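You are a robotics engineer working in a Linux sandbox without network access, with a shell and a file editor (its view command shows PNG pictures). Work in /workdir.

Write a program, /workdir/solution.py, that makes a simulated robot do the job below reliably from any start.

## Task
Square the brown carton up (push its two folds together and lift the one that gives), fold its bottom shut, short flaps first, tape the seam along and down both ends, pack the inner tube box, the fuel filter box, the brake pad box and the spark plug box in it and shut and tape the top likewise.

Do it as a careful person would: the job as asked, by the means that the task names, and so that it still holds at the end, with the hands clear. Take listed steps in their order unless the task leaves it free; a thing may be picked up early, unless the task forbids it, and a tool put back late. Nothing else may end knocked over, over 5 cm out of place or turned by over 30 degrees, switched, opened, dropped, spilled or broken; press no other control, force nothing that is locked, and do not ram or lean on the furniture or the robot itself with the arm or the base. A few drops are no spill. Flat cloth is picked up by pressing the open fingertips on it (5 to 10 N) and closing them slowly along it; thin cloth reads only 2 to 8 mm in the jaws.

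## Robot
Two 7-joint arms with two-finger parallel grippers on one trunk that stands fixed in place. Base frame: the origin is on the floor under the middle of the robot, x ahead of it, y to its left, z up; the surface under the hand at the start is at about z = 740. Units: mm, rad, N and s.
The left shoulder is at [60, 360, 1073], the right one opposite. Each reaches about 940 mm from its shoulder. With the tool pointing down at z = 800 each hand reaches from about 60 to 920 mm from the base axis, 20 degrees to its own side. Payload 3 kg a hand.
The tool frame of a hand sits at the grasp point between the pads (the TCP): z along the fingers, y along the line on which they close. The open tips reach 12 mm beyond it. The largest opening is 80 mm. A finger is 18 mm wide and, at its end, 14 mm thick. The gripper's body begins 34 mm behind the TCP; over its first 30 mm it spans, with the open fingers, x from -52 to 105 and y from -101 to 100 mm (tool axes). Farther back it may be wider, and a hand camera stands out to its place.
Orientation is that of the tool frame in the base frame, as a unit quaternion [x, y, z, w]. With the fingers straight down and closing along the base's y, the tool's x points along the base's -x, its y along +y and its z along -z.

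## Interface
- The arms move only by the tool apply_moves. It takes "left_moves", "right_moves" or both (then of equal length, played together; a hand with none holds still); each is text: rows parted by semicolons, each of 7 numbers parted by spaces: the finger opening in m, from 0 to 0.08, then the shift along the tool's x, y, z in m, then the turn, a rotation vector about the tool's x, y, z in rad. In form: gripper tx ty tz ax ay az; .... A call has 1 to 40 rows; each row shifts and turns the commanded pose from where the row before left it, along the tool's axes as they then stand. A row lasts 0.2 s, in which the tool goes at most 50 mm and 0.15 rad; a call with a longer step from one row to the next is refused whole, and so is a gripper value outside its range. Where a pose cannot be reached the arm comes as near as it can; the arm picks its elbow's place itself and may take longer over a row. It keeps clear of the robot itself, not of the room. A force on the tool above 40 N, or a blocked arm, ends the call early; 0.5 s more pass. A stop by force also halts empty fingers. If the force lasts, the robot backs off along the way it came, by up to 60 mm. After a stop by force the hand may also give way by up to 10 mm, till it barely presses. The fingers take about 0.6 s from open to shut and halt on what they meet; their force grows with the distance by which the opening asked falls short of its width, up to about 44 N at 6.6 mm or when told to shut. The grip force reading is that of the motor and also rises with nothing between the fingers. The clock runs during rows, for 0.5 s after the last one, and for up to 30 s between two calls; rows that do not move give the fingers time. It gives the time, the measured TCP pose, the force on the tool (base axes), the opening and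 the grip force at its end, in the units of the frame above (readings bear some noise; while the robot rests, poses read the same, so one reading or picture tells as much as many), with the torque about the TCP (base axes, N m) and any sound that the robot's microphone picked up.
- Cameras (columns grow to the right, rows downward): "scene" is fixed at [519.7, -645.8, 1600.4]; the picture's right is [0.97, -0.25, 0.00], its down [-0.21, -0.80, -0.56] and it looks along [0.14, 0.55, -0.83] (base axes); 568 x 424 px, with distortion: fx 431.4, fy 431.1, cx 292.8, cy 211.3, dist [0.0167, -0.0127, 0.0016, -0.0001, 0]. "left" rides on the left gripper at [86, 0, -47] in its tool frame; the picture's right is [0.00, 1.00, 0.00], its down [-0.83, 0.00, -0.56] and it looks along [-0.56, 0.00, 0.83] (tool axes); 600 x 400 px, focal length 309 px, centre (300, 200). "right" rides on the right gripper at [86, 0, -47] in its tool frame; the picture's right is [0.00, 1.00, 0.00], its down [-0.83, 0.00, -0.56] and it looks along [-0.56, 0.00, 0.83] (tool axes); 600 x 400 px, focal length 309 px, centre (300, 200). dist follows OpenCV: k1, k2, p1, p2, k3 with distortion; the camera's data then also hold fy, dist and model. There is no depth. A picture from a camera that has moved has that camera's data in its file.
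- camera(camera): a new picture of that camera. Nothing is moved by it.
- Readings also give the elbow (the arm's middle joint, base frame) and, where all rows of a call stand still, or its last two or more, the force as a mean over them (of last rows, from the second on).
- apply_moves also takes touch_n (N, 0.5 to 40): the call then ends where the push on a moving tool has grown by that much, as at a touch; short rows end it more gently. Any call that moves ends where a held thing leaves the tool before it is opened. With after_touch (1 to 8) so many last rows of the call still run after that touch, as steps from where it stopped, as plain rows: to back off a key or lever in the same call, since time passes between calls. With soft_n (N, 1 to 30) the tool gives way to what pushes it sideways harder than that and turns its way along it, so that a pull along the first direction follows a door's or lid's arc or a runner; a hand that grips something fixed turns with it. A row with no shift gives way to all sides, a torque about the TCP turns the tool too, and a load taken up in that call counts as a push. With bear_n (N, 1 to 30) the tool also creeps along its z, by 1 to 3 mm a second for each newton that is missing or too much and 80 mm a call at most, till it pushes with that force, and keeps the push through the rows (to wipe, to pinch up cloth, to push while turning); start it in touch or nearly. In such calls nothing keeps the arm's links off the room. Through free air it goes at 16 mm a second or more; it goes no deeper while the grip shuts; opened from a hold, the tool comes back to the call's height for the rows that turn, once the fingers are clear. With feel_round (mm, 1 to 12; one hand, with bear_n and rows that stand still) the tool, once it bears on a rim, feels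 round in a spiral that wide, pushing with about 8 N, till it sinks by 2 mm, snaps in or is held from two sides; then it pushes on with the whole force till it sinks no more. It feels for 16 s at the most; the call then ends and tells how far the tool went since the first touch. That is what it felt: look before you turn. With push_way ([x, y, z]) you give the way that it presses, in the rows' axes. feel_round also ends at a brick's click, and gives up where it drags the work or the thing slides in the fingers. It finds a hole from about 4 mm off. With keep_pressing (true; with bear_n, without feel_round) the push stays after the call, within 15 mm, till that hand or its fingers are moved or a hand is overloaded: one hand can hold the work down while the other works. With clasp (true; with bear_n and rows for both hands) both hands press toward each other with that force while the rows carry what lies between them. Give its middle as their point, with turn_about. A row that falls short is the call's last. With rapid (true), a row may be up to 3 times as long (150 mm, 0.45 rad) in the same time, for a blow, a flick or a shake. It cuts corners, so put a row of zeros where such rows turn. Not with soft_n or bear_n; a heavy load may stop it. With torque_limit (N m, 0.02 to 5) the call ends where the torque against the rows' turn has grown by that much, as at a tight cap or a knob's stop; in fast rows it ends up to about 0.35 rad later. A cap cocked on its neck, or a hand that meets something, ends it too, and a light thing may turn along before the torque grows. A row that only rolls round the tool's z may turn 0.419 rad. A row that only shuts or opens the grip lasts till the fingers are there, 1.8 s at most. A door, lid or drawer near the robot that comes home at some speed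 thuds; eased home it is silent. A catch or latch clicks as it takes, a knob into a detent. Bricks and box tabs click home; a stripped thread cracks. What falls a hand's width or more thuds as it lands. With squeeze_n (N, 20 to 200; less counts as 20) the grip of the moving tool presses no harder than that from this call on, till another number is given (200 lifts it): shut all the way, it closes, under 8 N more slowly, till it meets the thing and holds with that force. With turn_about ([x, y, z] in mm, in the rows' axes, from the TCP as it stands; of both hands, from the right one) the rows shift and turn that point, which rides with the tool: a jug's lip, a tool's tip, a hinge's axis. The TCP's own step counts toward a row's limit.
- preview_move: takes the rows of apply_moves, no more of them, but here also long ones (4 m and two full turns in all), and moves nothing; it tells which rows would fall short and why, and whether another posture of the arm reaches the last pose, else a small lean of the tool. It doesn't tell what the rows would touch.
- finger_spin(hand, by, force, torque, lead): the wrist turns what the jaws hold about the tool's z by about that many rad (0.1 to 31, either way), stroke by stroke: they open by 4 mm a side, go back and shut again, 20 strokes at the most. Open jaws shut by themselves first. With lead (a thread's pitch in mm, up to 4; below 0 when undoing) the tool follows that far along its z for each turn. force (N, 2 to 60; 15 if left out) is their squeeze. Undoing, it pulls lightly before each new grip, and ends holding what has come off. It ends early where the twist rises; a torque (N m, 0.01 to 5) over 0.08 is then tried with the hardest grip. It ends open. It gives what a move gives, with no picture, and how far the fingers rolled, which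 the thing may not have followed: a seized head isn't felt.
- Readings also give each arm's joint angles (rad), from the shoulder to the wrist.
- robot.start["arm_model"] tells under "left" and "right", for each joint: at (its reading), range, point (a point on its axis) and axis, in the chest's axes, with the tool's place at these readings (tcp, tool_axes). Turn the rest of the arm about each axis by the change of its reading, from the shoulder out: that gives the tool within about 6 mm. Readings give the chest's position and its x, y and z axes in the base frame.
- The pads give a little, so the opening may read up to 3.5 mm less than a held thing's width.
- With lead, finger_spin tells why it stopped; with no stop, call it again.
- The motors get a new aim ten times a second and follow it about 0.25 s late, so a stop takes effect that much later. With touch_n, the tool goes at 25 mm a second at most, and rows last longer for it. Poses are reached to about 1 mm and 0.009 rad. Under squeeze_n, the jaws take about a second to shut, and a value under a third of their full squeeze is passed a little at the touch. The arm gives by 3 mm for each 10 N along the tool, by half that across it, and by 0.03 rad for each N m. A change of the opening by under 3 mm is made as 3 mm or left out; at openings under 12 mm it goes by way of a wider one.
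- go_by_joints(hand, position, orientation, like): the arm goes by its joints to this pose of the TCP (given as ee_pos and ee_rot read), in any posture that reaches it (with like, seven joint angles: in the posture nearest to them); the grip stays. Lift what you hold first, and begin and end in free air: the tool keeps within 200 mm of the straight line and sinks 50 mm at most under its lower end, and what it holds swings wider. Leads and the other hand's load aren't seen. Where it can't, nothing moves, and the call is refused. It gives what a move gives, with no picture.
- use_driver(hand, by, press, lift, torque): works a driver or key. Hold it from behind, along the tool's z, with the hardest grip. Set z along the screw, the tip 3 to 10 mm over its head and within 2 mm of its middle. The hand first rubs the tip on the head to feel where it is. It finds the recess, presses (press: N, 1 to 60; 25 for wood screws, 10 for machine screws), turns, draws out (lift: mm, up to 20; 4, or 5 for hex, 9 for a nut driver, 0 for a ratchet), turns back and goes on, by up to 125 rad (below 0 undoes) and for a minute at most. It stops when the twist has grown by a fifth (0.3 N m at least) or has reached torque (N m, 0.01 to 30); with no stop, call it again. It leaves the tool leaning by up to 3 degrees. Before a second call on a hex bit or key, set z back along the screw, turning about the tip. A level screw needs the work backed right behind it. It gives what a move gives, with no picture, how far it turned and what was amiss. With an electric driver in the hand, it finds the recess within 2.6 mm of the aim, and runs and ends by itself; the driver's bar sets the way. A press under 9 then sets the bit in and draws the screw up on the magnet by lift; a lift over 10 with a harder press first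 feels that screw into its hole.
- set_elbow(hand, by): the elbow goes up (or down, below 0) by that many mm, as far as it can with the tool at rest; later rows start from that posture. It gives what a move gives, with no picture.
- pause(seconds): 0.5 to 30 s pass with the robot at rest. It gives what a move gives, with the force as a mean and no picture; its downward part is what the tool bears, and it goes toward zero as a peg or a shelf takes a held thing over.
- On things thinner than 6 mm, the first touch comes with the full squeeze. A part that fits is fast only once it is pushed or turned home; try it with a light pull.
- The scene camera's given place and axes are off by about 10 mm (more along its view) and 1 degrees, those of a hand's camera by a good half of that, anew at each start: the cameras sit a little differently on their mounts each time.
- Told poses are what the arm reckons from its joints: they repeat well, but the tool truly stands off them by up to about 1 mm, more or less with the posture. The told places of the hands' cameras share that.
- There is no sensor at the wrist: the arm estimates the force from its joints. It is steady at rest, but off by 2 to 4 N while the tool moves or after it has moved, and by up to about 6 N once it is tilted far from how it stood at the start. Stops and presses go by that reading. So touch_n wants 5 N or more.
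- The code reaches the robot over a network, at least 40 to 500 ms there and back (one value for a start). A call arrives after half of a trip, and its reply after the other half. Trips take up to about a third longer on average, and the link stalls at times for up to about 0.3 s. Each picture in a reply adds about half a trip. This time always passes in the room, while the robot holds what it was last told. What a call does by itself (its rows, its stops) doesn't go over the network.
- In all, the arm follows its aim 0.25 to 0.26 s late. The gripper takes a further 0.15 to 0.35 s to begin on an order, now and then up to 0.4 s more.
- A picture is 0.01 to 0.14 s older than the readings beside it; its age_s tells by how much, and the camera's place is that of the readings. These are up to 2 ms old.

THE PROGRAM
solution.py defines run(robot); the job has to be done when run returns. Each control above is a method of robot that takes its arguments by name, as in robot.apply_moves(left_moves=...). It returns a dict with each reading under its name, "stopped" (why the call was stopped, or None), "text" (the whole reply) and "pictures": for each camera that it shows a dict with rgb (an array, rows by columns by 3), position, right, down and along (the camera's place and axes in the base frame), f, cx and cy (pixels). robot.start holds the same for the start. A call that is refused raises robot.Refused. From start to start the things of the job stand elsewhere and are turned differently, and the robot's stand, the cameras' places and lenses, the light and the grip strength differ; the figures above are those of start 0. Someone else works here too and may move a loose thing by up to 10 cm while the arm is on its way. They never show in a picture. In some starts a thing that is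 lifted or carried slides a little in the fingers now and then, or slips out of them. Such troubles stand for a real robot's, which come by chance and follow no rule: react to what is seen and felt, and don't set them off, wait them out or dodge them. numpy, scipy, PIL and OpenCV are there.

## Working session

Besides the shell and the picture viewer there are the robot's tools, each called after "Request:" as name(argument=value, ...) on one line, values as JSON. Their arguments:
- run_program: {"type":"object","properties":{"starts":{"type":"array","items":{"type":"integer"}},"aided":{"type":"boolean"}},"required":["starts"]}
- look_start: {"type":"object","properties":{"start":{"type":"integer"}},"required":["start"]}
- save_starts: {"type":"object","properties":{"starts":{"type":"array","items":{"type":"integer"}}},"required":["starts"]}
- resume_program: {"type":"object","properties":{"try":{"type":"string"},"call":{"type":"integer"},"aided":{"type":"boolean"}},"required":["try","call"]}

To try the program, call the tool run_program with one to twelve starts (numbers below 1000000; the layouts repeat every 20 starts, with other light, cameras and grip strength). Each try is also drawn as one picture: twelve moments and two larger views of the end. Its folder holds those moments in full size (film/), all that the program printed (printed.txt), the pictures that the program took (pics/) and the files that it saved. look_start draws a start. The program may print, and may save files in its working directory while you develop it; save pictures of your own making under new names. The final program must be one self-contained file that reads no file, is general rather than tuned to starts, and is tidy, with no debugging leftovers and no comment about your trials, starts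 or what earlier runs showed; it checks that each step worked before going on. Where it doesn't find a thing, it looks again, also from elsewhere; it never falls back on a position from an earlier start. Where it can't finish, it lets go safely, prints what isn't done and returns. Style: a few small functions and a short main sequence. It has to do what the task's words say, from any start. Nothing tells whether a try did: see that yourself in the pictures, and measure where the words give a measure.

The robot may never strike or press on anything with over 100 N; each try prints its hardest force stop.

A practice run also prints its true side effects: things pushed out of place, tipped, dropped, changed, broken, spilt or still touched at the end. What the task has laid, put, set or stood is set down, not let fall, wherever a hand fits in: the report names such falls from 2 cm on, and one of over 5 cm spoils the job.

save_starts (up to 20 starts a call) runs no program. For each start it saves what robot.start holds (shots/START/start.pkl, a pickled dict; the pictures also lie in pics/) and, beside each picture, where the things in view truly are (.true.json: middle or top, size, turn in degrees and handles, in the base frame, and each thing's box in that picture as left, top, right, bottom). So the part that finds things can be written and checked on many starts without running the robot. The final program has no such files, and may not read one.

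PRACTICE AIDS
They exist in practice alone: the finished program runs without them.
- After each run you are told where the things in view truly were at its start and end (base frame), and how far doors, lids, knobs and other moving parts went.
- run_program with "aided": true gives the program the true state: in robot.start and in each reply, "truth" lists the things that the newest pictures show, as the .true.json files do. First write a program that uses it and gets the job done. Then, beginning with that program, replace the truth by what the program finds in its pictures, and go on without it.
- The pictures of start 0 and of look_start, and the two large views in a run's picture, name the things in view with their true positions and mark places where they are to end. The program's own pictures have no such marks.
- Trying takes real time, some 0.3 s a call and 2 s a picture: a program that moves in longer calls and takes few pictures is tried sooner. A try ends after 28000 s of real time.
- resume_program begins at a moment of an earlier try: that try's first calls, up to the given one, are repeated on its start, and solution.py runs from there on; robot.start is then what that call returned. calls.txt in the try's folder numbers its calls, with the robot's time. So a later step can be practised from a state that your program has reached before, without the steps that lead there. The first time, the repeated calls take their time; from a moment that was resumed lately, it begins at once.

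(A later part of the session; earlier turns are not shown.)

```bash
cd /workdir; cat src/a_core.py; cat dev/e32.py; cat dev/dbg.py; cat dev/full.py; cat build.sh
```

```text
"""Squares a flat carton up, tapes its bottom, packs four boxes and tapes its top.

Lengths are in mm, angles in degrees (joints in rad), poses are 4 x 4 matrices in the base frame.
"""
import cv2
import numpy as np
from scipy.optimize import least_squares
from scipy.spatial import cKDTree
from scipy.spatial.distance import cdist
from scipy.spatial.transform import Rotation

HANDS = ('left', 'right')
SIDE = {'left': 1, 'right': -1}
OTHER = {'left': 'right', 'right': 'left'}
X, Y, Z = np.eye(3)
TABLE = 740.0


class Trouble(Exception):
    """A step has not worked."""


class Failure(Exception):
    """The job cannot be finished."""


# ---------------------------------------------------------------- geometry

def unit(v):
    return np.asarray(v, float) / np.linalg.norm(v)


def sin(deg):
    return np.sin(np.radians(deg))


def cos(deg):
    return np.cos(np.radians(deg))


def rot(vec):
    return cv2.Rodrigues(np.array(vec, float))[0]


def rotvec(R):
    return cv2.Rodrigues(np.ascontiguousarray(R))[0].ravel()


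def pose(p=(0, 0, 0), R=np.eye(3)):
    T = np.eye(4)
    T[:3, :3], T[:3, 3] = R, p
    return T


def shift(x=0, y=0, z=0):
    return pose((x, y, z))


def turn(axis, deg):
    return pose(R=rot(np.radians(deg) * np.asarray(axis)))


def inv(T):
    return pose(-T[:3, :3].T @ T[:3, 3], T[:3, :3].T)


def apply(T, points):
    return np.asarray(points, float) @ T[:3, :3].T + T[:3, 3]


def tool(point, along, camera_side, at=(0, 0, 0)):
    """The tool pose that has its point `at` on `point`, with the fingers `along` a direction."""
    z = unit(along)
    x = unit(camera_side - z * (z @ camera_side))
    R = np.column_stack([x, np.cross(z, x), z])
    return pose(np.asarray(point, float) - R @ at, R)


def between(A, B, s):
    R = A[:3, :3] @ rot(s * rotvec(A[:3, :3].T @ B[:3, :3]))
    return pose(A[:3, 3] + s * (B[:3, 3] - A[:3, 3]), R)


def gap(A, B):
    """The distance (mm) and the angle (rad) between two poses."""
    return np.linalg.norm(A[:3, 3] - B[:3, 3]), np.linalg.norm(rotvec(A[:3, :3].T @ B[:3, :3]))


def raised(T, height):
    return shift(z=max(0, TABLE + height - T[2, 3])) @ T


def together(steps):
    """Both hands' paths from a list of their poses."""
    return {h: [step[h] for step in steps] for h in HANDS}


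# ---------------------------------------------------------------- the arms

# Balls (x, y, z, radius) that cover a hand with its wrist, and a forearm (back from the wrist, towards its inner side).
HAND_BALLS = np.array([(0, 0, -230, 48), (0, 0, -180, 48), (0, 0, -130, 48), (0, -65, -70, 38), (0, 65, -70, 38), (88, 0, -66, 22)])
FOREARM_BALLS = np.array([(390, 0, 85), (300, 0, 60), (240, 0, 60), (170, 75, 40), (110, 75, 40), (50, 75, 40), (0, 75, 52), (0, 0, 52)])


def hand_balls(T):
    return np.c_[apply(T, HAND_BALLS[:, :3]), HAND_BALLS[:, 3]]


class Arm:
    """A model of one arm that follows a path as the real one does (damped least squares)."""

    def __init__(self, start, hand):
        model, chest = start['arm_model'][hand], np.array(start['chest position'])
        self.side, self.at = SIDE[hand], np.array(model['at'])
        self.low, self.high = np.array(model['range']).T
        self.points = np.array(model['point']) + chest
        self.axes = np.array([unit(a) for a in model['axis']])
        self.cross = np.array([np.cross(np.eye(3), a) for a in self.axes])
        self.tcp = pose(np.array(model['tcp']) + chest, rot(rotvec(np.array(model['tool_axes']).T)))
        self.neighbour = np.zeros((1, 4))       # the balls of the other arm and of tall things

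    def forward(self, q):
        """The tool's pose and each joint's point and axis."""
        d = (q - self.at)[:, None, None]
        T = np.tile(np.eye(4), (7, 1, 1))
        T[:, :3, :3] += np.sin(d) * self.cross + (1 - np.cos(d)) * self.cross @ self.cross
        T[:, :3, 3] = self.points - np.einsum('nij,nj->ni', T[:, :3, :3], self.points)
        for i in range(1, 7):
            T[i] = T[i - 1] @ T[i]
        points = np.einsum('nij,nj->ni', T[:, :3, :3], self.points) + T[:, :3, 3]
        return T[6] @ self.tcp, points, np.einsum('nij,nj->ni', T[:, :3, :3], self.axes)

    def solve(self, goal, q, rounds=40, weight=1.0):
        """Joint angles near q for a pose, or None. With weight 0 only the position counts."""
        for _ in range(rounds):
            T, points, axes = self.forward(q)
            miss = np.r_[(goal[:3, 3] - T[:3, 3]) / 300, weight * rotvec(goal[:3, :3] @ T[:3, :3].T)]
            if np.abs(miss).max() < 1e-3:
                return q
            arm = (T[:3, 3] - points) / 300
            J = np.vstack([(axes[:, [1, 2, 0]] * arm[:, [2, 0, 1]] - axes[:, [2, 0, 1]] * arm[:, [1, 2, 0]]).T, weight * axes.T])
            step = J.T @ np.linalg.solve(J @ J.T + 1e-3 * np.eye(6), miss)
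            free = (q + step > self.low) & (q + step < self.high)
            if not free.all():
                J = J * free
                step = J.T @ np.linalg.solve(J @ J.T + 1e-3 * np.eye(6), miss)
            q = np.clip(q + step * 0.4 / max(0.4, np.abs(step).max()), self.low, self.high)
        return None

    def forearm(self, points, axes):
        return np.c_[points[5] + self.side * FOREARM_BALLS[:, :2] @ (axes[4], -axes[5]), FOREARM_BALLS[:, 2]]

    def ease(self, q):
        """How far (about in rad) a posture is from joint limits, the table, the trunk and the shoulder's housing.
        It counts for less where the forearm is near its neighbours."""
        T, points, axes = self.forward(q)
        elbow, wrist, camera = points[3], points[5], apply(T, (108, 0, -25)) - points[1]
        housing = np.linalg.norm(camera - axes[1] * np.clip(camera @ axes[1], -85, 85))
        own = min(0.5, (q - self.low).min(), (self.high - q).min(), q[3] - 0.6, (elbow[2] - 950) / 250,
                  (self.side * elbow[1] - 60) / 250, (wrist[2] - 850) / 100, (housing - 80) / 150)
        balls = self.forearm(points, axes)
        apart = (cdist(balls[:, :3], self.neighbour[:, :3]) - balls[:, 3:] - self.neighbour[:, 3]).min()
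        return own * np.interp(apart, (-60, 0, 50), (0.02, 0.2, 1))

    def follow(self, q, path):
        """The least ease on a path that begins in the posture q (below 0: not all is reached), and the last posture."""
        A, least = self.forward(q)[0], self.ease(q)
        for B in path:
            mm, rad = gap(A, B)
            count = int(max(mm / 60, rad / 0.25)) + 1
            for k in range(1, count + 1):
                q = self.solve(between(A, B, k / count), q, 10)
                if q is None:
                    return -9.0, None
                least = min(least, self.ease(q))
            A = B
        return least, q

    def best_posture(self, path, q, tries=40):
        """The posture in which to begin a path, preferring those near q, and its ease."""
        rng = np.random.default_rng(0)
        seeds = [q] + list(rng.uniform([-1.2, -0.3, -1.2, 1, -2, 0.2, -3.6], [1.2, 1.2, 1.2, 2.8, 2, 2.5, 2], (tries, 7)))
        found, best = [], (-np.inf, None, -9.0)
        for seed in seeds:
            new = self.solve(path[0], seed)
            if new is not None and all(np.abs(new - old).max() > 0.25 for old in found):
                found.append(new)
                ease = self.follow(new, path[1:])[0]
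                score = ease - 0.025 * np.abs(new - q).sum()
                if score > best[0]:
                    best = score, new, ease
        return best[1:]

    def above(self, T, height):
        """The pose over T at some height, moved towards the shoulder or away from it as the arm's reach asks."""
        T = raised(T, height)
        for _ in range(30):
            wrist = apply(inv(T), self.points[1]) + 210 * Z
            reach = np.hypot(np.hypot(*wrist[:2]) - 88, wrist[2])
            if 290 < reach < 690:
                break
            T = pose(10 * np.sign(reach - 500) * unit((self.points[1] - T[:3, 3]) * (1, 1, 0))) @ T
        return T


class Rig:
    """The robot, with the poses and openings that its hands were last told."""

    def __init__(self, robot):
        self.robot, self.now = robot, robot.start
        self.arm = {h: Arm(robot.start, h) for h in HANDS}
        self.aim = {h: self.pose(h) for h in HANDS}
        self.jaw = {h: min(80.0, self.width(h)) for h in HANDS}
        self.scenery = lambda: np.zeros((0, 4))     # gives balls that cover the tall things

    def pose(self, hand):
        return pose(self.now[hand + '_ee_pos'], Rotation.from_quat(self.now[hand + '_ee_rot']).as_matrix())

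    def joints(self, hand):
        return np.array(self.now[hand + '_joint angles'])

    def force(self, hand):
        return np.array(self.now[hand + '_contact_force'])

    def width(self, hand):
        return self.now[hand + '_gripper_width']

    def holds(self, hand):
        return self.jaw[hand] == 0 and self.width(hand) > 10

    def heard(self, sound):
        return any(sound in line for line in self.now['text'].splitlines() if line.startswith('heard'))

    def rows(self, hand, path):
        rows = []
        for A, B in zip([self.aim[hand]] + path, path):
            D = inv(A) @ B
            rows.append(' '.join('%.6f' % v for v in (self.jaw[hand] / 1000, *D[:3, 3] / 1000, *rotvec(D[:3, :3]))))
        return '; '.join(rows)

    def move(self, step=35, swing=0.13, rest=0, options=None, **paths):
        """Moves one hand or both in step through their poses. Tells whether the move was cut short."""
        paths = {h: list(p) if np.ndim(p) == 3 else [p] for h, p in paths.items()}
        fine = {h: [self.aim[h]] for h in paths}
        for goals in zip(*paths.values()):
            legs = {h: (fine[h][-1], goal) for h, goal in zip(paths, goals)}
            count = int(max(max(mm / step, rad / swing) for mm, rad in (gap(*leg) for leg in legs.values()))) + 1
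            for h, leg in legs.items():
                fine[h] += [between(*leg, k / count) for k in range(1, count + 1)]
        fine = {h: p[1:] + p[-1:] * rest for h, p in fine.items()}
        for first in range(0, len(next(iter(fine.values()))), 40):
            part = {h: p[first:first + 40] for h, p in fine.items()}
            self.now = self.robot.apply_moves(**{h + '_moves': self.rows(h, p) for h, p in part.items()}, **(options or {}))
            cut = self.now['stopped'] or 'out of reach' in self.now['text']
            for h, p in part.items():
                self.aim[h] = self.pose(h) if cut else p[-1]
            if cut:
                return True
        return False

    def go(self, *args, **paths):
        """A move that nothing should cut short."""
        if self.move(*args, **paths):
            raise Trouble(self.now['stopped'] or 'a pose is out of reach')

    def grip(self, squeeze=None, **openings):
        self.jaw.update(openings)
        self.move(options=squeeze and {'squeeze_n': squeeze}, **{h: self.aim[h] for h in openings})

    def hop(self, hand, T, q):
        self.now = self.robot.go_by_joints(hand=hand, position=T[:3, 3].tolist(), like=q.tolist(),
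                                           orientation=Rotation.from_matrix(T[:3, :3]).as_quat().tolist())
        self.aim[hand] = self.pose(hand)
        if self.now['stopped']:
            raise Trouble(self.now['stopped'])

    def swing_to(self, hand, T, q, depth=0):
        """Goes by the joints to the pose T in the posture q, halving the way where the hand would sink or the arm refuses."""
        arm, half, middle = self.arm[hand], (self.joints(hand) + q) / 2, between(self.aim[hand], T, 0.5)
        if depth == 3 or arm.forward(half)[0][2, 3] > middle[2, 3] - 40:
            try:
                return self.hop(hand, T, q)
            except self.robot.Refused:
                if depth == 3:
                    raise Trouble('the %s arm finds no way' % hand)
        level = arm.solve(middle, half, weight=0.0)
        half = half if level is None else level
        self.swing_to(hand, arm.forward(half)[0], half, depth + 1)
        self.swing_to(hand, T, q, depth + 1)

    def minding(self, hand, beside=()):
        """A hand's arm, which knows where the tall things and the other arm are and in which poses the other hand is going to be."""
        other = self.arm[OTHER[hand]]
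        T, points, axes = other.forward(self.joints(OTHER[hand]))
        self.arm[hand].neighbour = np.vstack([self.scenery(), other.forearm(points, axes)] + [hand_balls(B) for B in (T, *beside)])
        return self.arm[hand]

    def travel(self, hand, path, height, beside=()):
        """Goes by way of a safe height to the path's first pose, in a posture that suits all of the path.
        The posture is changed higher up, since the hand swings out as it does so."""
        arm = self.minding(hand, beside)
        self.aim[hand] = self.pose(hand)
        up, over, higher, high = (arm.above(T, z) for z in (height, height + 80) for T in (self.aim[hand], path[0]))
        ease = arm.follow(self.joints(hand), [up, over] + path)[0]
        q, best = (None, -9) if ease > 0.3 else arm.best_posture([high, over] + path, self.joints(hand))
        if max(ease, best) < 0:
            raise Trouble('the %s arm does not reach' % hand)
        if ease > min(best - 0.1, 0.3):
            self.go(48, **{hand: [up, over, path[0]]})
        else:
            rise = [up, higher] if arm.follow(self.joints(hand), [up, higher])[0] > 0.08 else [up]
            if self.move(48, **{hand: rise}) and self.now['stopped']:
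                raise Trouble(self.now['stopped'])
            self.swing_to(hand, high, q)
            self.go(48, **{hand: [over, path[0]]})

    def bring(self, paths, height, jaw):
        """Both hands travel to the start of their paths."""
        self.jaw.update(left=jaw, right=jaw)
        for hand in HANDS:
            self.travel(hand, paths[hand], height, paths[OTHER[hand]])

    def let_go(self):
        """What a hand still holds is lowered until it rests. Then the hands rise."""
        for hand in reversed(HANDS):
            if self.holds(hand):
                here = self.pose(hand)
                self.move(10, options={'touch_n': 8}, **{hand: shift(z=TABLE + 15 - here[2, 3]) @ here})
                self.grip(**{hand: min(80, self.width(hand) + 10)})
            self.move(**{hand: self.arm[hand].above(self.aim[hand], 300)})


def persistent(step):
    """A step that has not worked is begun anew, after the hands have let go."""
    def attempts(rig, *args):
        for _ in range(9):
            try:
                return step(rig, *args)
            except Trouble as trouble:
                why = str(trouble)
                print('Trying again: %s.' % why)
                rig.let_go()
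        raise Failure(why)
    return attempts
def run(robot):
    rig, table = restore(robot, BLOB, shut_shape('bottom', 1.8))
    side = 'bottom'; rim = rim_of(table, side); out = []
    try:
        ways = [roller_pose(rim, *point) for point in ((135, -LEG, 6), (100, 18, 0), (0, 9, 0), (-130, 0, 54), (-112, -LEG, 54), (-125, -LEG, 38))]
        rig.travel('right', ways, HINGE[side] + 200, [side_hold(rim, 0)])
        for step, pts in ((8, [(118, -52, 6), (104, -8, 12)]), (16, [(118, -52, 6), (104, -8, 12)]), (8, [(118, -52, 6), (92, -8, 12)]), (3, [(118, -52, 6), (104, -8, 12)]),
                          (8, [(120, -54, 6), (108, -46, 6), (122, -40, 8), (108, -30, 10), (122, -24, 12), (108, -12, 14)]),
                          (16, [(108, -52, 6), (128, -44, 6), (108, -32, 10), (128, -24, 12), (108, -12, 14)]),
                          (8, [(111, -52, 6), (111, -8, 6)])):
            rig.go(50, right=roller_path(rim, [(140, -LEG, 6)] + pts, step)); h = heard(rig); gun_log(rig, rim, str((step, pts))[:60]); out.append(LINES[-1] + ' | ' + h)
            roll(rig, rim, pts[-1], (150, -6, 6), (200, 10, 6), (150, -LEG, 6), (140, -LEG, 6), step=20); out.append('    away: ' + LINES[-1][18:])
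    except Exception: out.append(traceback.format_exc()[-600:])
    builtins.print('\n'.join(l for l in out if l.strip()))


# ---------------------------------------------------------------- dev only
import pickle
np.set_printoptions(precision=1, suppress=True, linewidth=200)
def truth(r): return {t['name'].replace('brown carton ', ''): t for t in r.get('truth', [])}
def angles(T): return ' '.join('%s=%.0f' % (''.join(w[0] for w in n.split()), t['now']) for n, t in sorted(T.items()) if 'now' in t and abs(t['now']) > 1.5 and n not in ('back wall', 'right wall'))
def heard(rig): return ' '.join(l for l in rig.now['text'].split('\n') if 'heard' in l)
def log(rig, tag, cam=None):
    L = rig.now; T = truth(rig.robot.camera(camera=cam) if cam else L); c = T.get('brown carton')
    print('%s t=%.0f %s| %s | %s FL %s FR %s' % (tag, L['time'], (L['stopped'] or '')[:60], angles(T), '%s y%.0f t%.0f' % (np.array(c['centre']).astype(int), c['yaw'], c['tilt']) if c else '', rig.force('left'), rig.force('right')), heard(rig))
    return T
class Counted:
    def __init__(s, robot): s.r, s.n, s.start, s.Refused, s.T = robot, 0, robot.start, robot.Refused, {}
    def __getattr__(s, k):
        def call(**a):
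            try: out = getattr(s.r, k)(**a)
            except s.Refused as why: print('   #%d refused %s: %s' % (s.n, k, str(why)[:110])); raise
            s.n += 1
            if k == 'camera': s.T.update(truth(out))
            else:
                odd = [l for l in out['text'].split('\n') if 'heard' in l or 'out of reach' in l or not (':' in l[:24] and l.split(':')[0].split('_')[0].split()[0] in ('time', 'left', 'right', 'chest')) and l.strip() and not l.startswith(('truth', '[{'))]
                odd = [l for l in odd if not any(w in l for w in ('pressed toward', 'crept', 'mean over', 'joints allow', 'stops so far'))]
                if odd: print('   #%d t=%.0f %s' % (s.n, out['time'], ' / '.join(odd)[:170]))
            return out
        return call
_rig_init = Rig.__init__
def _init(self, robot): _rig_init(self, Counted(robot))
Rig.__init__ = _init
def true_of(T, thing):
    if thing.name != 'carton':
        t = T.get(thing.name) or T.get('blue ' + thing.name); return t and np.r_[t['centre'][:2], t['yaw'], t['centre'][2] - TABLE, t['tilt']]
    a, b = T.get('left wall'), T.get('right wall')
    if not (a and b): return None
    return np.r_[(np.array(a['centre'][:2]) + b['centre'][:2]) / 2, T['brown carton']['yaw'] if 'brown carton' in T else np.nan]
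_track = Table.track
def track(self, thing, views):
    b = thing.state.copy(); ok = _track(self, thing, views); R = self.rig.robot
    print('  #%d t=%.0f see %s %s %.2f was %s is %s true %s %s' % (R.n, self.rig.now['time'], thing.name.split()[0], ok, agreement(thing, views), b[:3], thing.state, true_of(R.T, thing), angles(R.T) if thing is self.carton else '')); R.T = {}
    return ok
Table.track = track
def snapshot(rig, table, tag):
    pickle.dump(dict(aim=rig.aim, jaw=rig.jaw, mounts=table.mounts, area=table.area, other=table.other, spot=table.spot, home=table.home, origin=table.origin, states=[t.state for t in [table.carton, table.gun] + table.boxes], shapes=[t.shape()[0] for t in table.boxes], loose=[t.name for t in table.loose]), open('snap_%d.pkl' % rig.robot.n, 'wb'))
    print('== %s done at call %d t=%.0f' % (tag, rig.robot.n, rig.now['time']))
def restore(robot, blob, shape):
    import base64, zlib
    d = pickle.loads(zlib.decompress(base64.b64decode(blob))); rig = Rig(robot); table = Table(rig)
    rig.aim, rig.jaw, table.mounts, table.area, table.other, table.spot = (d[k] for k in ('aim', 'jaw', 'mounts', 'area', 'other', 'spot'))
    for t, s in zip([table.carton, table.gun] + table.boxes, d['states']): t.state = s
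    table.home = d.get('home', table.gun.frame); table.origin = d.get('origin', table.home)
    for t, c in zip(table.boxes, d['shapes']):
        if t.name not in d['loose']: t.shape = box_shape(*np.ptp(c, axis=0), c[:, 2].min())
        if t.name not in d['loose']: table.packed.append(t); t.ground = 'brown'
    table.loose = [t for t in table.loose if t.name in d['loose']]; table.carton.shape = shape; rig.scenery = table.tall_balls
    return rig, table
def _wrap(name):
    f = globals().get(name)
    def g(rig, table, *a, **k):
        out = f(rig, table, *a, **k); snapshot(rig, table, name + ' ' + ' '.join(str(getattr(x, 'name', x)) for x in a[:1] if not isinstance(x, np.ndarray))); return out
    if f: globals()[name] = g
for _n in ('drag', 'square_up', 'flip', 'crease_short_flaps', 'fold_long_flaps', 'hold_shut', 'straighten', 'take_gun', 'turn_gun_over', 'bring_gun_home', 'tape_seam', 'spread_flaps', 'pack_box', 'make_room', 'carry_aside'): _wrap(_n)
def verbose(rig, frame):
    """logs the carton's true place in the frame after every move"""
    move = rig.move
    def logged(*a, **k):
        out = move(*a, **k); n = rig.robot.n; rig.robot.camera(camera='scene'); T = rig.robot.T; rig.robot.T = {}; rig.robot.n = n
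        w = T.get('back wall') or T.get('brown carton'); c = T.get('brown carton')
        p = apply(inv(frame), c['centre']) if c else np.zeros(3); R = frame[:3, :3].T
        print(' #%d %s c%s y%s %s | L%s R%s' % (n, '+'.join(h[0] + str(apply(inv(frame), rig.pose(h)[:3, 3]).astype(int)) for h in HANDS if h in k), p[:2], c and c['yaw'], angles(T), R @ rig.force('left'), R @ rig.force('right')), apart(rig))
        return out
    rig.move = logged
def apart(rig):
    def skeleton(h):
        T, P, A = rig.arm[h].forward(rig.joints(h)); H = hand_points(rig.width(h)); H = H[H[:, 2] > -105][::2]
        return {'fore': rig.arm[h].forearm(P, A), 'wrist': hand_balls(T)[:3], 'hand': np.c_[apply(T, H), np.zeros(len(H))]}
    L, R = skeleton('left'), skeleton('right')
    return ' '.join('%s%s%d' % (a[0], b[0], d) for d, a, b in sorted(((cdist(a[:, :3], b[:, :3]) - a[:, 3:] - b[:, 3]).min(), na, nb) for na, a in L.items() for nb, b in R.items())[:2] if d < 50)
_shove = shove
def shove(rig, table, hand, thing, suits):
    b = thing.state.copy(); ok = _shove(rig, table, hand, thing, suits); print('== shove', thing.name, ok, thing.state - b); return ok
def peek(rig, hand, eye, target, height=300, side=None):
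    along = unit(np.subtract(target, eye)); best = None
    for a in range(0, 360, 30):
        up = unit(np.cross(along, Z)); R0 = np.column_stack([up, np.cross(along, up), along]) @ rot(np.radians(a) * Z)
        M = pose((86, 0, -47), np.column_stack([(0, 1, 0), unit((-0.83, 0, -0.56)), unit((-0.56, 0, 0.83))]))
        T = pose(eye, R0) @ inv(M)
        if T[2, 2] < -0.3 and apply(T, hand_points(80))[:, 2].min() > TABLE + 90:
            e = rig.arm[hand].best_posture([T], rig.joints(hand), 6)[1] - 0.3 * gap(T, rig.aim[hand])[1]
            if best is None or e > best[0]: best = e, T
    rig.travel(hand, [best[1]], height); rig.robot.camera(camera=hand)
def gun_log(rig, rim, tag):
    h = heard(rig); rig.robot.T = {}; rig.robot.camera(camera='scene'); T = rig.robot.T; g = T.get('blue tape gun'); s = ''
    if g:
        N = rig.pose('right') @ inv(GUN_GRIP); v = apply(inv(N), g['handles'][0]) - apply(inv(N), g['centre'])
        s = 'tw %.1f piv %.1f c%s' % (np.degrees(np.arctan2(-v[1], -v[0]) - np.arctan2(18.3, 92.9)), np.degrees(np.arctan2(v[2], -v[0])), apply(inv(N), g['centre']) + (38.5, 9, -29))
    c = T.get('brown carton')
    print(tag, s, 'w%.1f' % rig.width('right'), rim[:3, :3].T @ rig.force('right'), ' '.join('%.0f' % t['now'] for n, t in sorted(T.items()) if n in ('back bottom flap', 'front bottom flap', 'back top flap', 'front top flap')), apply(inv(rim), c['centre'])[:2] if c else '', h[6:40], apart(rig))
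_roll = roll
def roll(rig, rim, *way, **k):
    ok = _roll(rig, rim, *way, **k); gun_log(rig, rim, '  #%d %s' % (rig.robot.n, np.round(way[-1]))); return ok
import builtins, traceback
LINES = []
def print(*a):
    LINES.append(' '.join(str(x) for x in a)); open('log.txt', 'a').write(LINES[-1] + '\n')
def digest():
    keep = [l for l in LINES if any(w in l for w in ('stopped', 'refused', 'thud', 'leant', 'Not done', 'shove', 'The ', 'Shutting', 'Trying', 'Error', 'reach', 'end t='))]
    builtins.print('\n'.join(l[:170] for l in keep[-12:]))
_run = run
_put = bring_gun_home
def bring_gun_home(rig, table, last):
    _put(rig, table, last)
    if PEEK:
        rim = pose(table.carton.frame[:3, 3] + (table.carton.parts()[0][:, 2].max() - TABLE) * Z, table.carton.frame[:3, :3])
        try:
            peek(rig, 'left', apply(rim, (-215, 130, 90)), apply(rim, (-108, 0, -30)), 330); peek(rig, 'left', apply(rim, (215, 130, 90)), apply(rim, (108, 0, -30)), 330)
        except Exception as e: print('peek', e)
PEEK = False
def run(robot):
    try: _run(robot)
    except Exception: print('Error', traceback.format_exc()[-600:])
    T = truth(robot.camera(camera='scene')); print('end t=%.0f' % robot.pause(seconds=0.5)['time'], angles(T)); digest()
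#!/bin/bash
# build.sh [experiment [snapshot.pkl]]: solution.py = src/*.py (+ dev/dbg.py + BLOB + experiment)
cd /workdir
if [ -n "$1" ]; then cat src/*.py dev/dbg.py > solution.py
  if [ -n "$2" ]; then python3 -c "import base64,zlib,sys; print('BLOB = %r' % base64.b64encode(zlib.compress(open('$2','rb').read())))" >> solution.py; fi
  cat dev/$1.py >> solution.py
else cat src/*.py > solution.py; fi
python3 -m py_compile solution.py
```

```bash
cd /workdir; cat src/j_main.py src/f_carton.py src/i_pack.py src/g_take.py
```

```text
# ---------------------------------------------------------------- the job

def shut_and_tape(rig, table, side):
    """After a mishap the gun is brought home, and the flaps are shut from where they stand and taped anew."""
    carton, skew = table.carton, table.carton.state[3]
    for _ in range(6):
        try:
            if carton.state[5:].max() < -35:
                crease_short_flaps(rig, table, side)
                skew = carton.state[3]
            fold_long_flaps(rig, table, side)
            hold_shut(rig, table, side, skew)
            take_gun(rig, table)
            table.home = table.gun.frame
            tape_seam(rig, table, side)
            taped = True
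        except Trouble as why:
            print('Shutting the %s: %s.' % (side, why))
            rig.move(right=shift(z=100) @ rig.aim['right'])
            taped = False
        rig.move(left=pose(60 * carton.frame[:3, 1] + 90 * Z) @ rig.aim['left'])
        stages = flap_states(table, side, skew)
        carton.become(*((shut_shape(side, skew), carton.frame) if taped else stages[4]))
        bring_gun_home(rig, table, last=taped and side == 'top')
        if table.inspect(*stages[1:5 if taped else 6]) and taped:
            return
    raise Failure('the %s is not taped' % side)


def set_up(rig, table):
    table.survey()
    make_room(rig, table)
    square_up(rig, table)


def close_bottom(rig, table):
    flip(rig, table, 'stand', table.stand('bottom'), open_shape('bottom'), 0, 0, 0, 0)
    straighten(rig, table, 'bottom', table.stand('bottom'), 35)
    spread_flaps(rig, table, 'bottom')
    shut_and_tape(rig, table, 'bottom')


def turn_upright(rig, table):
    straighten(rig, table, 'bottom', table.stand('taped'), 15)
    flip(rig, table, 'tip', table.spot, lying_shape(59), 0)
    flip(rig, table, 'right', table.stand('top'), open_shape('top'), 0, 0, 0, 0)
    straighten(rig, table, 'top', table.stand('top'), 35)


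def pack(rig, table):
    spread_flaps(rig, table, 'top')
    for box in table.boxes:
        pack_box(rig, table, box)


def close_top(rig, table):
    table.inspect()
    shut_and_tape(rig, table, 'top')


def run(robot):
    rig = Rig(robot)
    table = Table(rig)
    left = [(set_up, 'squaring the carton up'), (close_bottom, 'shutting and taping its bottom'), (turn_upright, 'turning it upright'),
            (pack, 'packing the boxes'), (close_top, 'shutting and taping its top')]
    try:
        while left:
            left[0][0](rig, table)
            left.pop(0)
    except (Trouble, Failure, robot.Refused) as why:
        print('Stopped: %s. Not done: %s.' % (why, ', '.join(name for _, name in left)))
        rig.let_go()


# ---------------------------------------------------------------- squaring, turning and folding the carton

def drag(rig, table, there):
    """Both hands press on the flat carton and slide it."""
    edge = table.carton.frame
    rig.bring(together([drag_poses(edge, 80), drag_poses(edge, 9), drag_poses(there, 9)]), 200, jaw=40)
    if table.check(table.carton, *HANDS):
        edge = table.carton.frame
        rig.move(12, **drag_poses(edge, 16))
        rig.move(6, 0.03, 2, {'bear_n': 7}, **together([drag_poses(edge, 16)] * 8 + [drag_poses(there, 16)]))
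        rig.go(**drag_poses(there, 80))
        table.carton.become(flat_shape, there)
        table.check(table.carton, *HANDS)


def open_up(rig, table):
    """Pushes the flat carton's folds together and lifts them until it has opened."""
    carton, spot = table.carton, table.spot
    beside = fold_poses(carton.frame, 0, 0, press=-6)
    rig.bring(together([lifted(beside, 80), beside] + [fold_poses(*s) for s in opening_stages(carton.frame, spot)[::2]]), 200, jaw=40)
    if not table.check(carton, *HANDS):
        raise Trouble('the carton has been moved')
    edge = carton.frame
    beside = fold_poses(edge, 0, 0, press=-6)
    rig.go(**lifted(beside, 45))
    pushes = [lifted(fold_poses(edge, 0, 0, press=mm), up) for mm, up in ((-6, 1.5), (6, 1), (6, 1), (6, 6), (6, 6), (13, 6), (15, 8))]
    stuck = rig.move(8, **lifted(beside, 8)) or rig.move(4, **together(pushes)) \
        or rig.move(8, **together([fold_poses(*stage) for stage in opening_stages(edge, spot)]))
    for hand, step in (('right', shift(y=-48, z=24)), ('left', shift(y=36, z=18))):
        rig.move(5, **{hand: shift(z=40) @ rig.aim[hand] if stuck else step @ rig.aim[hand]})
    rig.move(**{h: shift(y=30 * SIDE[h], z=60) @ rig.aim[h] for h in HANDS})
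    carton.become(lying_shape(130), spot, 20)
    if not table.inspect((flat_shape, edge)):
        raise Trouble('the carton has not opened')


@persistent
def square_up(rig, table):
    for tolerance in (1, 16, 25):
        there = plan_edge(table)
        mm, rad = gap(there, table.carton.frame)
        if mm + 100 * rad < tolerance:
            break
        drag(rig, table, there)
    open_up(rig, table)


@persistent
def flip(rig, table, name, there, shape, *angles):
    """Clasps the carton by its long walls and sets it down there, turned by a quarter turn into this shape."""
    carton = table.carton
    here, before = carton.frame, (carton.shape, carton.frame, *carton.state[3:])
    lean = 0 if name == 'tip' else np.tan(np.radians(carton.state[3]))
    near = flip_poses(name, here @ shift(y=155 * lean), there, 0, 0, -6 - 30 * abs(lean))
    wide = {h: here @ shift(y=SIDE[h] * (22 + max(0, SIDE[h] * 50 * lean))) @ inv(here) @ T for h, T in near.items()}
    held, way = flip_poses(name, here, there, 0, 0, 4), flip_way(name, here, there)
    rig.bring(together([lifted(wide, 100), wide] + way), 300, jaw=44)
    cut = rig.move(**wide) or rig.move(10, **near) or rig.move(4, **held) \
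        or rig.move(15, 0.08, 0, {'clasp': True, 'bear_n': 14}, **together(way))
    if cut:
        rig.move(5, **{h: rig.aim[h] @ shift(z=-25) for h in HANDS})
    else:
        rig.move(5, **together([flip_poses(name, here, there, 90, 1, squeeze) for squeeze in (-4, -25)]))
    rig.move(**lifted(rig.aim, 60))
    carton.become(shape, there, *angles)
    if not table.inspect(before):
        raise Trouble('the carton has not turned over')


@persistent
def straighten(rig, table, side, there, tolerance):
    """If the standing carton is off its place, both hands slide it there between them."""
    carton, z = table.carton, max(HINGE[side] - 55, 90)
    for _ in range(3):
        mm, rad = gap(carton.frame, there)
        if max(mm, 210 * rad) < tolerance:
            return
        wide = wall_poses(carton.frame, z, 15)
        way = [wall_poses(frame, z, mm) for frame, mm in ((carton.frame, -1), (there, -1), (there, 15))]
        rig.bring(together([lifted(wide, 80), wide] + way), HINGE[side] + 110, jaw=80)
        if not rig.move(**wide):
            rig.move(5, 0.03, **together(way))
        rig.move(**lifted(rig.aim, 80))
        carton.become(carton.shape, there, *carton.state[3:])
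        table.inspect()


def rim_of(table, side):
    return table.carton.frame @ shift(z=HINGE[side])


def flap_states(table, side, skew):
    """The carton with its flaps at each stage of their folding."""
    stages = (0, 0, 0), (0, -52, -52), (58, -52, -52), (58, -52, 45), (58, 45, 45), (85, 80, 80)
    return [(open_shape(side), table.carton.frame, skew, *angles) for angles in stages]


@persistent
def spread_flaps(rig, table, side):
    """The long flaps are bent outward until they stay out of the hands' way."""
    arc = [spread_poses(rim_of(table, side), angle) for angle in (-10, *range(0, 111, 10), 90, 70, 50, 35)]
    rig.bring(together([lifted(arc[0], 50)] + arc), HINGE[side] + 140, jaw=60)
    if not rig.move(15, **arc[0]):
        rig.move(15, **together(arc[1:]))
    rig.move(**lifted(rig.aim, 70))
    table.carton.state[5:] = -52
    table.inspect(flap_states(table, side, table.carton.state[3])[0])
    if table.carton.state[5:].max() > -40:
        raise Trouble('the long flaps do not stay spread')


def crease_short_flaps(rig, table, side):
    """Both short flaps are folded past shut, so that they stay well folded."""
    arc = [short_flap_poses(rim_of(table, side), *step) for step in SHORT_ARC]
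    rig.bring(together([lifted(arc[0], 50)] + arc), HINGE[side] + 140, jaw=80)
    rig.go(**arc[0])
    rig.go(12, **together(arc[1:]))
    rig.go(**lifted(rig.aim, 70))
    table.carton.state[4] = 58
    if not table.inspect(flap_states(table, side, table.carton.state[3])[1]):
        raise Trouble('the short flaps have not folded')


def fold_long_flaps(rig, table, side):
    """The left hand holds the short flaps down for the right long flap, which the right hand then keeps shut, and folds the left one."""
    rim, height = rim_of(table, side), HINGE[side] + 120
    left, right = ([long_flap_pose(rim, hand, *step) for step in LONG_ARC] for hand in HANDS)
    holds = [short_hold(rim, 60), short_hold(rim, -2)] if table.carton.state[5] < -35 else []
    rig.jaw.update(left=80, right=40)
    rig.travel('right', [shift(z=40) @ right[0]] + right, height, holds + [left[-2]])
    rig.travel('left', (holds or [shift(z=100) @ left[0]]) + left, height, right[-2:])
    for z, rig.jaw['left'] in ((24, 80), (12, 73), (-2, 66)) if holds else ():
        rig.go(10, left=short_hold(rim, z))
    rig.go(right=right[0])
    rig.go(12, right=right[1:-1])
    rig.go(6, right=right[-1])
    if holds:
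        rig.go(left=[short_hold(rim, z, y) for y, z in ((52, 16), (88, 50), (120, 100))])
    rig.jaw['left'] = 40
    rig.go(left=[raised(left[0], HINGE[side] + 100), left[0]])
    rig.go(12, rest=12, left=left[1:-1])
    rig.go(12, left=[left[-3], left[-5], shift(z=70) @ left[-5]])


def hold_shut(rig, table, side, skew):
    """The left hand takes over from the right one and holds both long flaps down."""
    rim = rim_of(table, side)
    ends = [end_hold(rim, z, y) for y, z in END_ARC]
    rig.jaw['left'] = 80
    rig.travel('left', ends + step_aside(rim), HINGE[side] + 120)
    rig.go(left=ends[1])
    rig.go(10, left=ends[2:])
    rig.go(right=rim @ shift(y=-60, z=80) @ inv(rim) @ rig.aim['right'])
    table.carton.become(shut_shape(side, skew), table.carton.frame)
    if not table.inspect(*flap_states(table, side, skew)[2:5], hands=['right']):
        raise Trouble('the flaps are not shut')


# ---------------------------------------------------------------- packing

def heights(boxes, points):
    """How high the packed boxes or the floor reach under some points."""
    tops = np.full(len(points), TABLE + FLOOR)
    for box in boxes:
        over = (np.abs(apply(inv(box.frame), points)[:, :2]) < box.size[:2] / 2 + 2.5).all(1)
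        tops[over] = np.maximum(tops[over], box.parts()[0][:, 2].max())
    return tops


def plan_put(rig, table, hand, box, grip):
    """The best way to set a box that is held by this grip into the carton: a cost, the grip, the hand's pose and the
    height at which the box comes to rest. A good one lets it settle by little, where it lies steady and well under the flaps."""
    length, width, height = box.size
    underside, options = solid((-length / 2, length / 2), (-width / 2, width / 2), (0, 0), 8), []
    fingers = solid((-9, 9), (-width / 2 - 20, width / 2 + 20), (12, 12))
    for x, y in block((-47, -37, -27, -17, -7, 7, 17, 27, 37, 47), np.clip(range(-30, 31, 4), width / 2 - 48, 48 - width / 2), [0])[:, :2]:
        put = put_pose(table.carton.frame, x, y)
        points = np.vstack([apply(put @ inv(grip), underside), apply(put, fingers)])
        tops = heights(table.packed, points)
        put = shift(z=max(0, (tops - points[:, 2]).max() + 1)) @ put
        rest = tops[:len(underside)].max()
        bearing = underside[tops[:len(underside)] > rest - 6, :2]
        steady = min(-bearing.min(0).max(), bearing.max(0).min())
        fall = apply(put @ inv(grip), (0, 0, height / 2))[2] - rest - height / 2
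        stray = abs(y - PACKING[box.name][0]) / 4 + abs(abs(x) - 25) / 10
        options.append((fall + stray + 2 * max(0, 14 - steady) + 3 * max(0, rest + height - TABLE - 80), grip, put, rest - TABLE))
    options.sort(key=lambda option: option[0])
    return next((option for option in options if reach(rig, hand, option[2]) > 0.05), options[0])


def choose_grip(rig, table, hand, box):
    """The grip that sets a box into the carton best, among those for which there is room."""
    options = sorted((plan_put(rig, table, hand, box, box_grip(box, *way)) for way in BOX_GRIPS), key=lambda option: option[0])
    room = table.room(box)
    return next((option for option in options if option[0] < options[0][0] + 18
                 and plan_take(rig, hand, room, box.frame, box_ways(option[1]), box.size[1], 4)), options[0])[1]


def put_in(rig, table, hand, box, grip):
    """The box is lowered into the carton, which the other hand looks at first. It is let go only when it is well down."""
    for touch in (8, 11, 14, 17):
        table.inspect(hands=[OTHER[hand]])
        put, rest = plan_put(rig, table, hand, box, grip)[2:]
        rig.travel(hand, [shift(z=60) @ put, put], 280)
        rig.move(8, options={'touch_n': touch}, **{hand: put})
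        if not rig.holds(hand) or rig.pose(hand)[2, 3] < put[2, 3] + 10 or touch == 17:
            break
        rig.go(**{hand: shift(z=200) @ put})
    rig.grip(**{hand: box.size[1] + 10})
    box.become(box_shape(*box.size, rest), put @ inv(grip))


def is_inside(rig, table, hand, box):
    """Looks into the carton from one end and, if need be, from the other. If the box is there, it counts as packed,
    where it is seen to lie."""
    frame = table.carton.frame
    inside = footprint([apply(frame, block((-LONG / 2, LONG / 2), (-SHORT / 2, SHORT / 2), [0]))])
    for end in sorted((1, -1), key=lambda end: gap(peer_pose(frame, end), rig.aim[hand])[1]):
        views = table.look_from({hand: peer_pose(frame, end)}, 262)
        if (top_view(views, box.colour, 30)[0] * inside).sum() * CELL ** 2 > 300:
            break
    else:
        return False
    box.ground = 'brown'
    if not table.track(box, views):
        bases = {FLOOR} | {other.parts()[0][:, 2].max() - TABLE for other in table.packed}
        find_any_side(box, views, inside, [box_shape(*np.ptp(side()[0], axis=0), base) for side in box.sides for base in bases])
    table.loose.remove(box)
    table.packed.append(box)
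    return True


@persistent
def pack_box(rig, table, box):
    hand = 'left' if apply(inv(table.carton.frame), box.frame[:3, 3])[1] > -60 else 'right'
    if box.shape not in box.sides:
        carry_aside(rig, table, box, lambda frame: True)
        table.seek(box, *HANDS)
        raise Trouble('the %s was lying askew' % box.name)
    grip = choose_grip(rig, table, hand, box)
    if not grasp(rig, table, hand, box, box_ways(grip), box.size[1], 20):
        raise Trouble('the %s has not been gripped yet' % box.name)
    try:
        put_in(rig, table, hand, box, grip)
    except Trouble as why:
        print('The %s: %s.' % (box.name, why))
        rig.let_go()
    if not is_inside(rig, table, hand, box):
        table.seek(box, *HANDS)
        table.inspect()
        raise Trouble('the %s is not in the carton' % box.name)


# ---------------------------------------------------------------- taking things
# A way is a path of the hand in a thing's frame that begins with the grip.

def reach(rig, hand, *path):
    """The ease with which a hand can come down on a path and follow it."""
    arm = rig.minding(hand)
    return arm.best_posture([arm.above(path[0], 280), *path], rig.joints(hand), 8)[1]


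def opening(width):
    return max(width + 18, 44)


def plan_take(rig, hand, room, frame, ways, width, margin):
    """The way to take a thing at this frame that has the most room and ease, or None."""
    best = 0.04, None
    for way in ways:
        free = room(apply(frame @ way[0], hand_points(opening(width))))
        if free > margin:
            best = max(best, (min(free / 60, reach(rig, hand, *(frame @ T for T in way))), way), key=lambda entry: entry[0])
    return best[1]


def plan_shove(rig, table, hand, thing, suits):
    """The hand's pose on a thing and the shortest slide to a frame that suits, or None."""
    room, fist = table.room(thing), hand_points(0)
    body = stacked(footprint(thing.parts()), 10, 10)
    least = min(room(body), 6) - 2
    x, y, _ = apply(inv(thing.frame), rig.arm[hand].points[1])
    presses = [shove_pose(thing, np.degrees(np.arctan2(y, x)) + yaw, lean) for lean in (0, 32, -32, -45) for yaw in range(0, 360, 30)]
    presses = [press for press in presses if room(apply(press, fist)) > 5 and reach(rig, hand, press) > 0.15]
    for slide in (mm * np.array([cos(a), sin(a), 0]) for mm in range(20, 171, 15) for a in range(0, 360, 15) if presses):
        if table.overhang(thing.frame[None, :3, 3] + slide + 50 * unit(slide)) == 0 \
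                and min(room(body + s * slide) for s in np.linspace(0.1, 1, 7)) >= least and suits(pose(slide) @ thing.frame):
            frees = [min(12, *(room(apply(press, fist) + s * slide) for s in (0, 0.5, 1))) for press in presses]
            for k in np.argsort(np.negative(frees), kind='stable'):
                if frees[k] > 5 and reach(rig, hand, presses[k], pose(slide) @ presses[k]) > 0.1:
                    return presses[k], slide


def shove(rig, table, hand, thing, suits):
    """The fingertips press on a thing and slide it to a frame that suits. Tells whether there is such a frame."""
    plan = plan_shove(rig, table, hand, thing, suits)
    if plan:
        press, slide = plan
        rig.jaw[hand] = 0
        rig.travel(hand, [shift(z=90) @ press, press, pose(slide) @ press], 280)
        if table.check(thing, hand):
            rig.move(15, **{hand: shift(z=25) @ press})
            force = (13 if thing is table.gun else 8) + float(np.clip(rig.force(hand)[2], 0, 5))
            downward = {'bear_n': force, 'push_way': (-press[2, :3]).tolist()}
            rig.move(3, options={'touch_n': 6}, **{hand: shift(z=3) @ press})
            rig.move(8, 0.03, 2, downward, **{hand: [rig.aim[hand]] * 10 + [pose(slide) @ rig.aim[hand]]})
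            rig.go(**{hand: shift(z=90) @ rig.aim[hand]})
            thing.state[:2] += slide[:2]
            table.check(thing, hand)
    return bool(plan)


def grasp(rig, table, hand, thing, ways, width, squeeze):
    """One attempt to grip a thing, which is that wide between the fingers. Gives the way that was chosen if it has worked."""
    room = table.room(thing)
    way = plan_take(rig, hand, room, thing.frame, ways, width, 4)
    if way is None:
        if not shove(rig, table, hand, thing, lambda frame: plan_take(rig, hand, room, frame, ways, width, 12)):
            raise Trouble('there is no room to take the ' + thing.name)
        return None
    rig.jaw[hand] = opening(width)
    rig.travel(hand, [shift(z=100) @ thing.frame @ way[0]] + [thing.frame @ T for T in way], 280)
    if table.check(thing, hand):
        take = thing.frame @ way[0]
        rig.go(**{hand: shift(z=35) @ take})
        if not rig.move(10, options={'touch_n': 10}, **{hand: take}):
            rig.grip(squeeze, **{hand: 0})
            if abs(rig.width(hand) - width) < 6:
                return way
        rig.grip(**{hand: opening(width)})
        rig.move(**{hand: shift(z=100) @ take})
        table.check(thing, hand)


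def carry_aside(rig, table, box, suits):
    """A box is lifted over its neighbours to the nearest frame that suits. Tells whether there is such a frame."""
    (length, width, _), zs = box.size, box.shape()[0][:, 2]
    ways, room = box_ways(tool((0, 0, max(zs.mean() + 5, zs.max() - 26)), -Z, X)), table.room(box)
    rim, body = solid((-length / 2 - 10, length / 2 + 10), (-width / 2 - 10, width / 2 + 10), (0, 0), 200), solid(*np.c_[-box.size, box.size] / 2)
    places = [place(*state) for state in block(range(350, 851, 20), range(-60, 301, 20), range(-65, 90, 30))]
    there = next((frame for frame in sorted(places, key=lambda frame: gap(frame, box.frame)[0])
                  if table.overhang(apply(frame, rim)) == 0 and room(apply(frame, body)) > 15 and suits(frame)
                  and plan_take(rig, 'left', room, frame, ways, width, 8)), None)
    if there is not None and grasp(rig, table, 'left', box, ways, width, 20):
        put = there @ plan_take(rig, 'left', room, there, ways, width, 0)[0]
        rig.travel('left', [shift(z=80) @ put, put], 140)
        rig.go(left=shift(z=15) @ put)
        rig.move(4, options={'touch_n': 8}, left=shift(z=-max(0, zs.min())) @ put)
        rig.grip(left=opening(width))
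        rig.go(left=shift(z=100) @ put)
        box.become(box.shape, there)
        table.check(box, 'left')
    return there is not None


def place_test(rig, table, thing, work):
    """A function that tells whether a thing at some frame is out of the work's way and can be taken beside the standing carton."""
    if thing is table.gun:
        hand, ways, width, shape, gone = 'right', [[GUN_GRIP]], HANDLE, shut_shape('bottom', 0)(), []
    else:
        hand, ways, width = 'left', box_ways(box_grip(thing, *BOX_GRIPS[PACKING[thing.name][1]])), thing.size[1]
        shape, gone = open_shape('top')(0, 0, -55, -55), table.boxes[:table.boxes.index(thing)]
    room = table.room(table.carton, thing, *gone, planned=[apply(table.stand('top'), part) for part in shape])
    body = apply(inv(thing.frame), filled(thing.parts()))
    return lambda frame, margin=14: work(apply(frame, body)) > margin and plan_take(rig, hand, room, frame, ways, width, margin)


def move_one_aside(rig, table, misplaced):
    """One of some things, each with its place's test, is slid or else carried to where the test is passed."""
    return any(shove(rig, table, 'right' if thing is table.gun else 'left', thing, suits) for thing, suits in misplaced) \
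        or any(carry_aside(rig, table, thing, suits) for thing, suits in misplaced if thing is not table.gun)


@persistent
def make_room(rig, table):
    """Chooses a work spot that can be cleared for the carton and the hands, and clears it."""
    for table.spot in plan_spots(table):
        work = room_from(np.vstack([apply(table.spot, work_points()), opening_points(plan_edge(table), table.spot)]))
        for _ in range(10):
            tests = [(thing, place_test(rig, table, thing, work)) for thing in sorted(table.loose, key=lambda thing: -gap(thing.frame, table.spot)[0])]
            misplaced = [(thing, suits) for thing, suits in tests if not suits(thing.frame, 7)]
            table.home = table.gun.frame
            if not misplaced:
                return
            if not move_one_aside(rig, table, misplaced):
                break
```

```bash
cd /workdir; ls runs | tail -30; for r in runs/114_* runs/110_*; do echo $r $(grep -m1 "take_gun" $r/log.txt) $(grep -o "grasp_force[^,]*" $r/calls.txt | sort | uniq -c | sort -rn | head -2); done; grep -A14 -m1 "== take_gun" runs/114_start308/log.txt | cut -c1-200; cat dev/peeks.py
```

```text
105_start210
105_start213
105_start217
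106_start202
106_start211
106_start214
106_start215
106_start216
106_start219
107_start214
108_start214
109_start219
110_start300
110_start301
110_start304
110_start312
110_start314
110_start318
111_start314
112_start301
113_start301
114_start302
114_start303
114_start308
114_start309
114_start311
114_start316
115_start308
116_start308
117_start308
runs/114_start302 == take_gun done at call 94 t=239
runs/114_start303 == take_gun done at call 212 t=483
runs/114_start308 == take_gun done at call 100 t=230
runs/114_start309 == take_gun done at call 109 t=245
runs/114_start311 == take_gun done at call 127 t=263
runs/114_start316 == take_gun done at call 111 t=227
runs/110_start300 == take_gun done at call 111 t=247
runs/110_start301 == take_gun done at call 90 t=181
runs/110_start304 == take_gun done at call 105 t=226
runs/110_start312 == take_gun done at call 90 t=204
runs/110_start314 == take_gun done at call 127 t=284
runs/110_start318 == take_gun done at call 117 t=280
== take_gun  done at call 100 t=230
   #102 t=237 heard: rip
  #102 [111 -30   6] tw 1.8 piv 0.1 c[ 4.3  1.7 -0.5] w22.6 [ 5.   0.2 -6.1] 90 90 0 [ 7.2 73.8]  rip 
   #104 t=245 heard: snap, rip, rip
  #104 [90.  9.  0.] tw -0.8 piv 0.3 c[ 5.8 -0.1 -0.4] w22.1 [ 2.7 -0.4  6.3] 90 90 0 [ 8.  73.2]  snap, rip, rip 
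Shutting the bottom: the tape has not been laid in one piece.
   #106 t=247 heard: snap
  #113 t=261 see tape True 0.84 was [ 699.1 -499.4   22.2] is [ 702.7 -497.8   22.9] true [ 672. -519.   23.   29.    0.] 
== bring_gun_home False done at call 113 t=261
  #117 t=268 see carton True 0.68 was [ 547.4 -198.6   31.5] is [ 544.5 -193.9   33.     4.1   59.7   38.7   63. ] true [ 545. -195. -152.] bbf=78 fbf=77 ftf=2 lbf=89 lw=87
  #117 t=268 see carton True 0.64 was [ 547.4 -198.6   31.5] is [ 544.5 -193.9   33.     4.1    2.5  -50.6  -52. ] true None 
  #117 t=268 see carton True 0.69 was [ 547.4 -198.6   31.5] is [ 545.2 -194.8   31.6    3.2   57.8  -51.3  -54.6] true None 
  #117 t=268 see carton True 0.64 was [ 547.4 -198.6   31.5] is [ 544.5 -193.8   33.1    4.2   55.9  -50.9   50.4] true None 
  #117 t=268 see carton True 0.68 was [ 547.4 -198.6   31.5] is [ 544.5 -193.9   33.     4.1   59.7   38.7   63. ] true None 
  #117 t=268 see carton True 0.92 was [ 547.4 -198.6   31.5] is [ 546.3 -195.3   29.3    1.7   87.    79.8   80.3] true None 
# montage of the tape peeks of some runs: the pairs of left pictures that follow a right picture
import sys, glob, os, re, cv2, numpy as np
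rows = []
for run in sys.argv[1:]:
    names = sorted(glob.glob('runs/%s/pics/*.png' % run)); cams = [re.search(r'_(\w+)\.png', os.path.basename(n)).group(1) for n in names]
    ims = []
    for i in range(len(names) - 3):
        if cams[i:i + 4] == ['left', 'left', 'left', 'right'] and cams[i - 1] == 'right' and i > 20:
            pair = [cv2.imread(n) for n in names[i:i + 2]]
            hsv = cv2.cvtColor(pair[0], cv2.COLOR_BGR2HSV)
            if ((hsv[120:280, 200:400, 0] > 5) & (hsv[120:280, 200:400, 0] < 25)).mean() > 0.4:
                for n, im in zip(names[i:i + 2], pair):
                    im = im[40:360, 120:480].copy(); cv2.putText(im, run[4:] + ' ' + os.path.basename(n)[:3], (3, 14), 0, 0.5, (0, 255, 255), 1); ims.append(im)
    ims = (ims[:2] + ims[-2:] if len(ims) > 4 else ims + [np.zeros((320, 360, 3), np.uint8)] * 4)[:4]
    rows.append(np.hstack(ims))
out = np.vstack(rows); s = min(1, 1300 / out.shape[0], 0.85)
cv2.imwrite('v/a.png', cv2.resize(out, None, fx=s, fy=s, interpolation=cv2.INTER_AREA))
```

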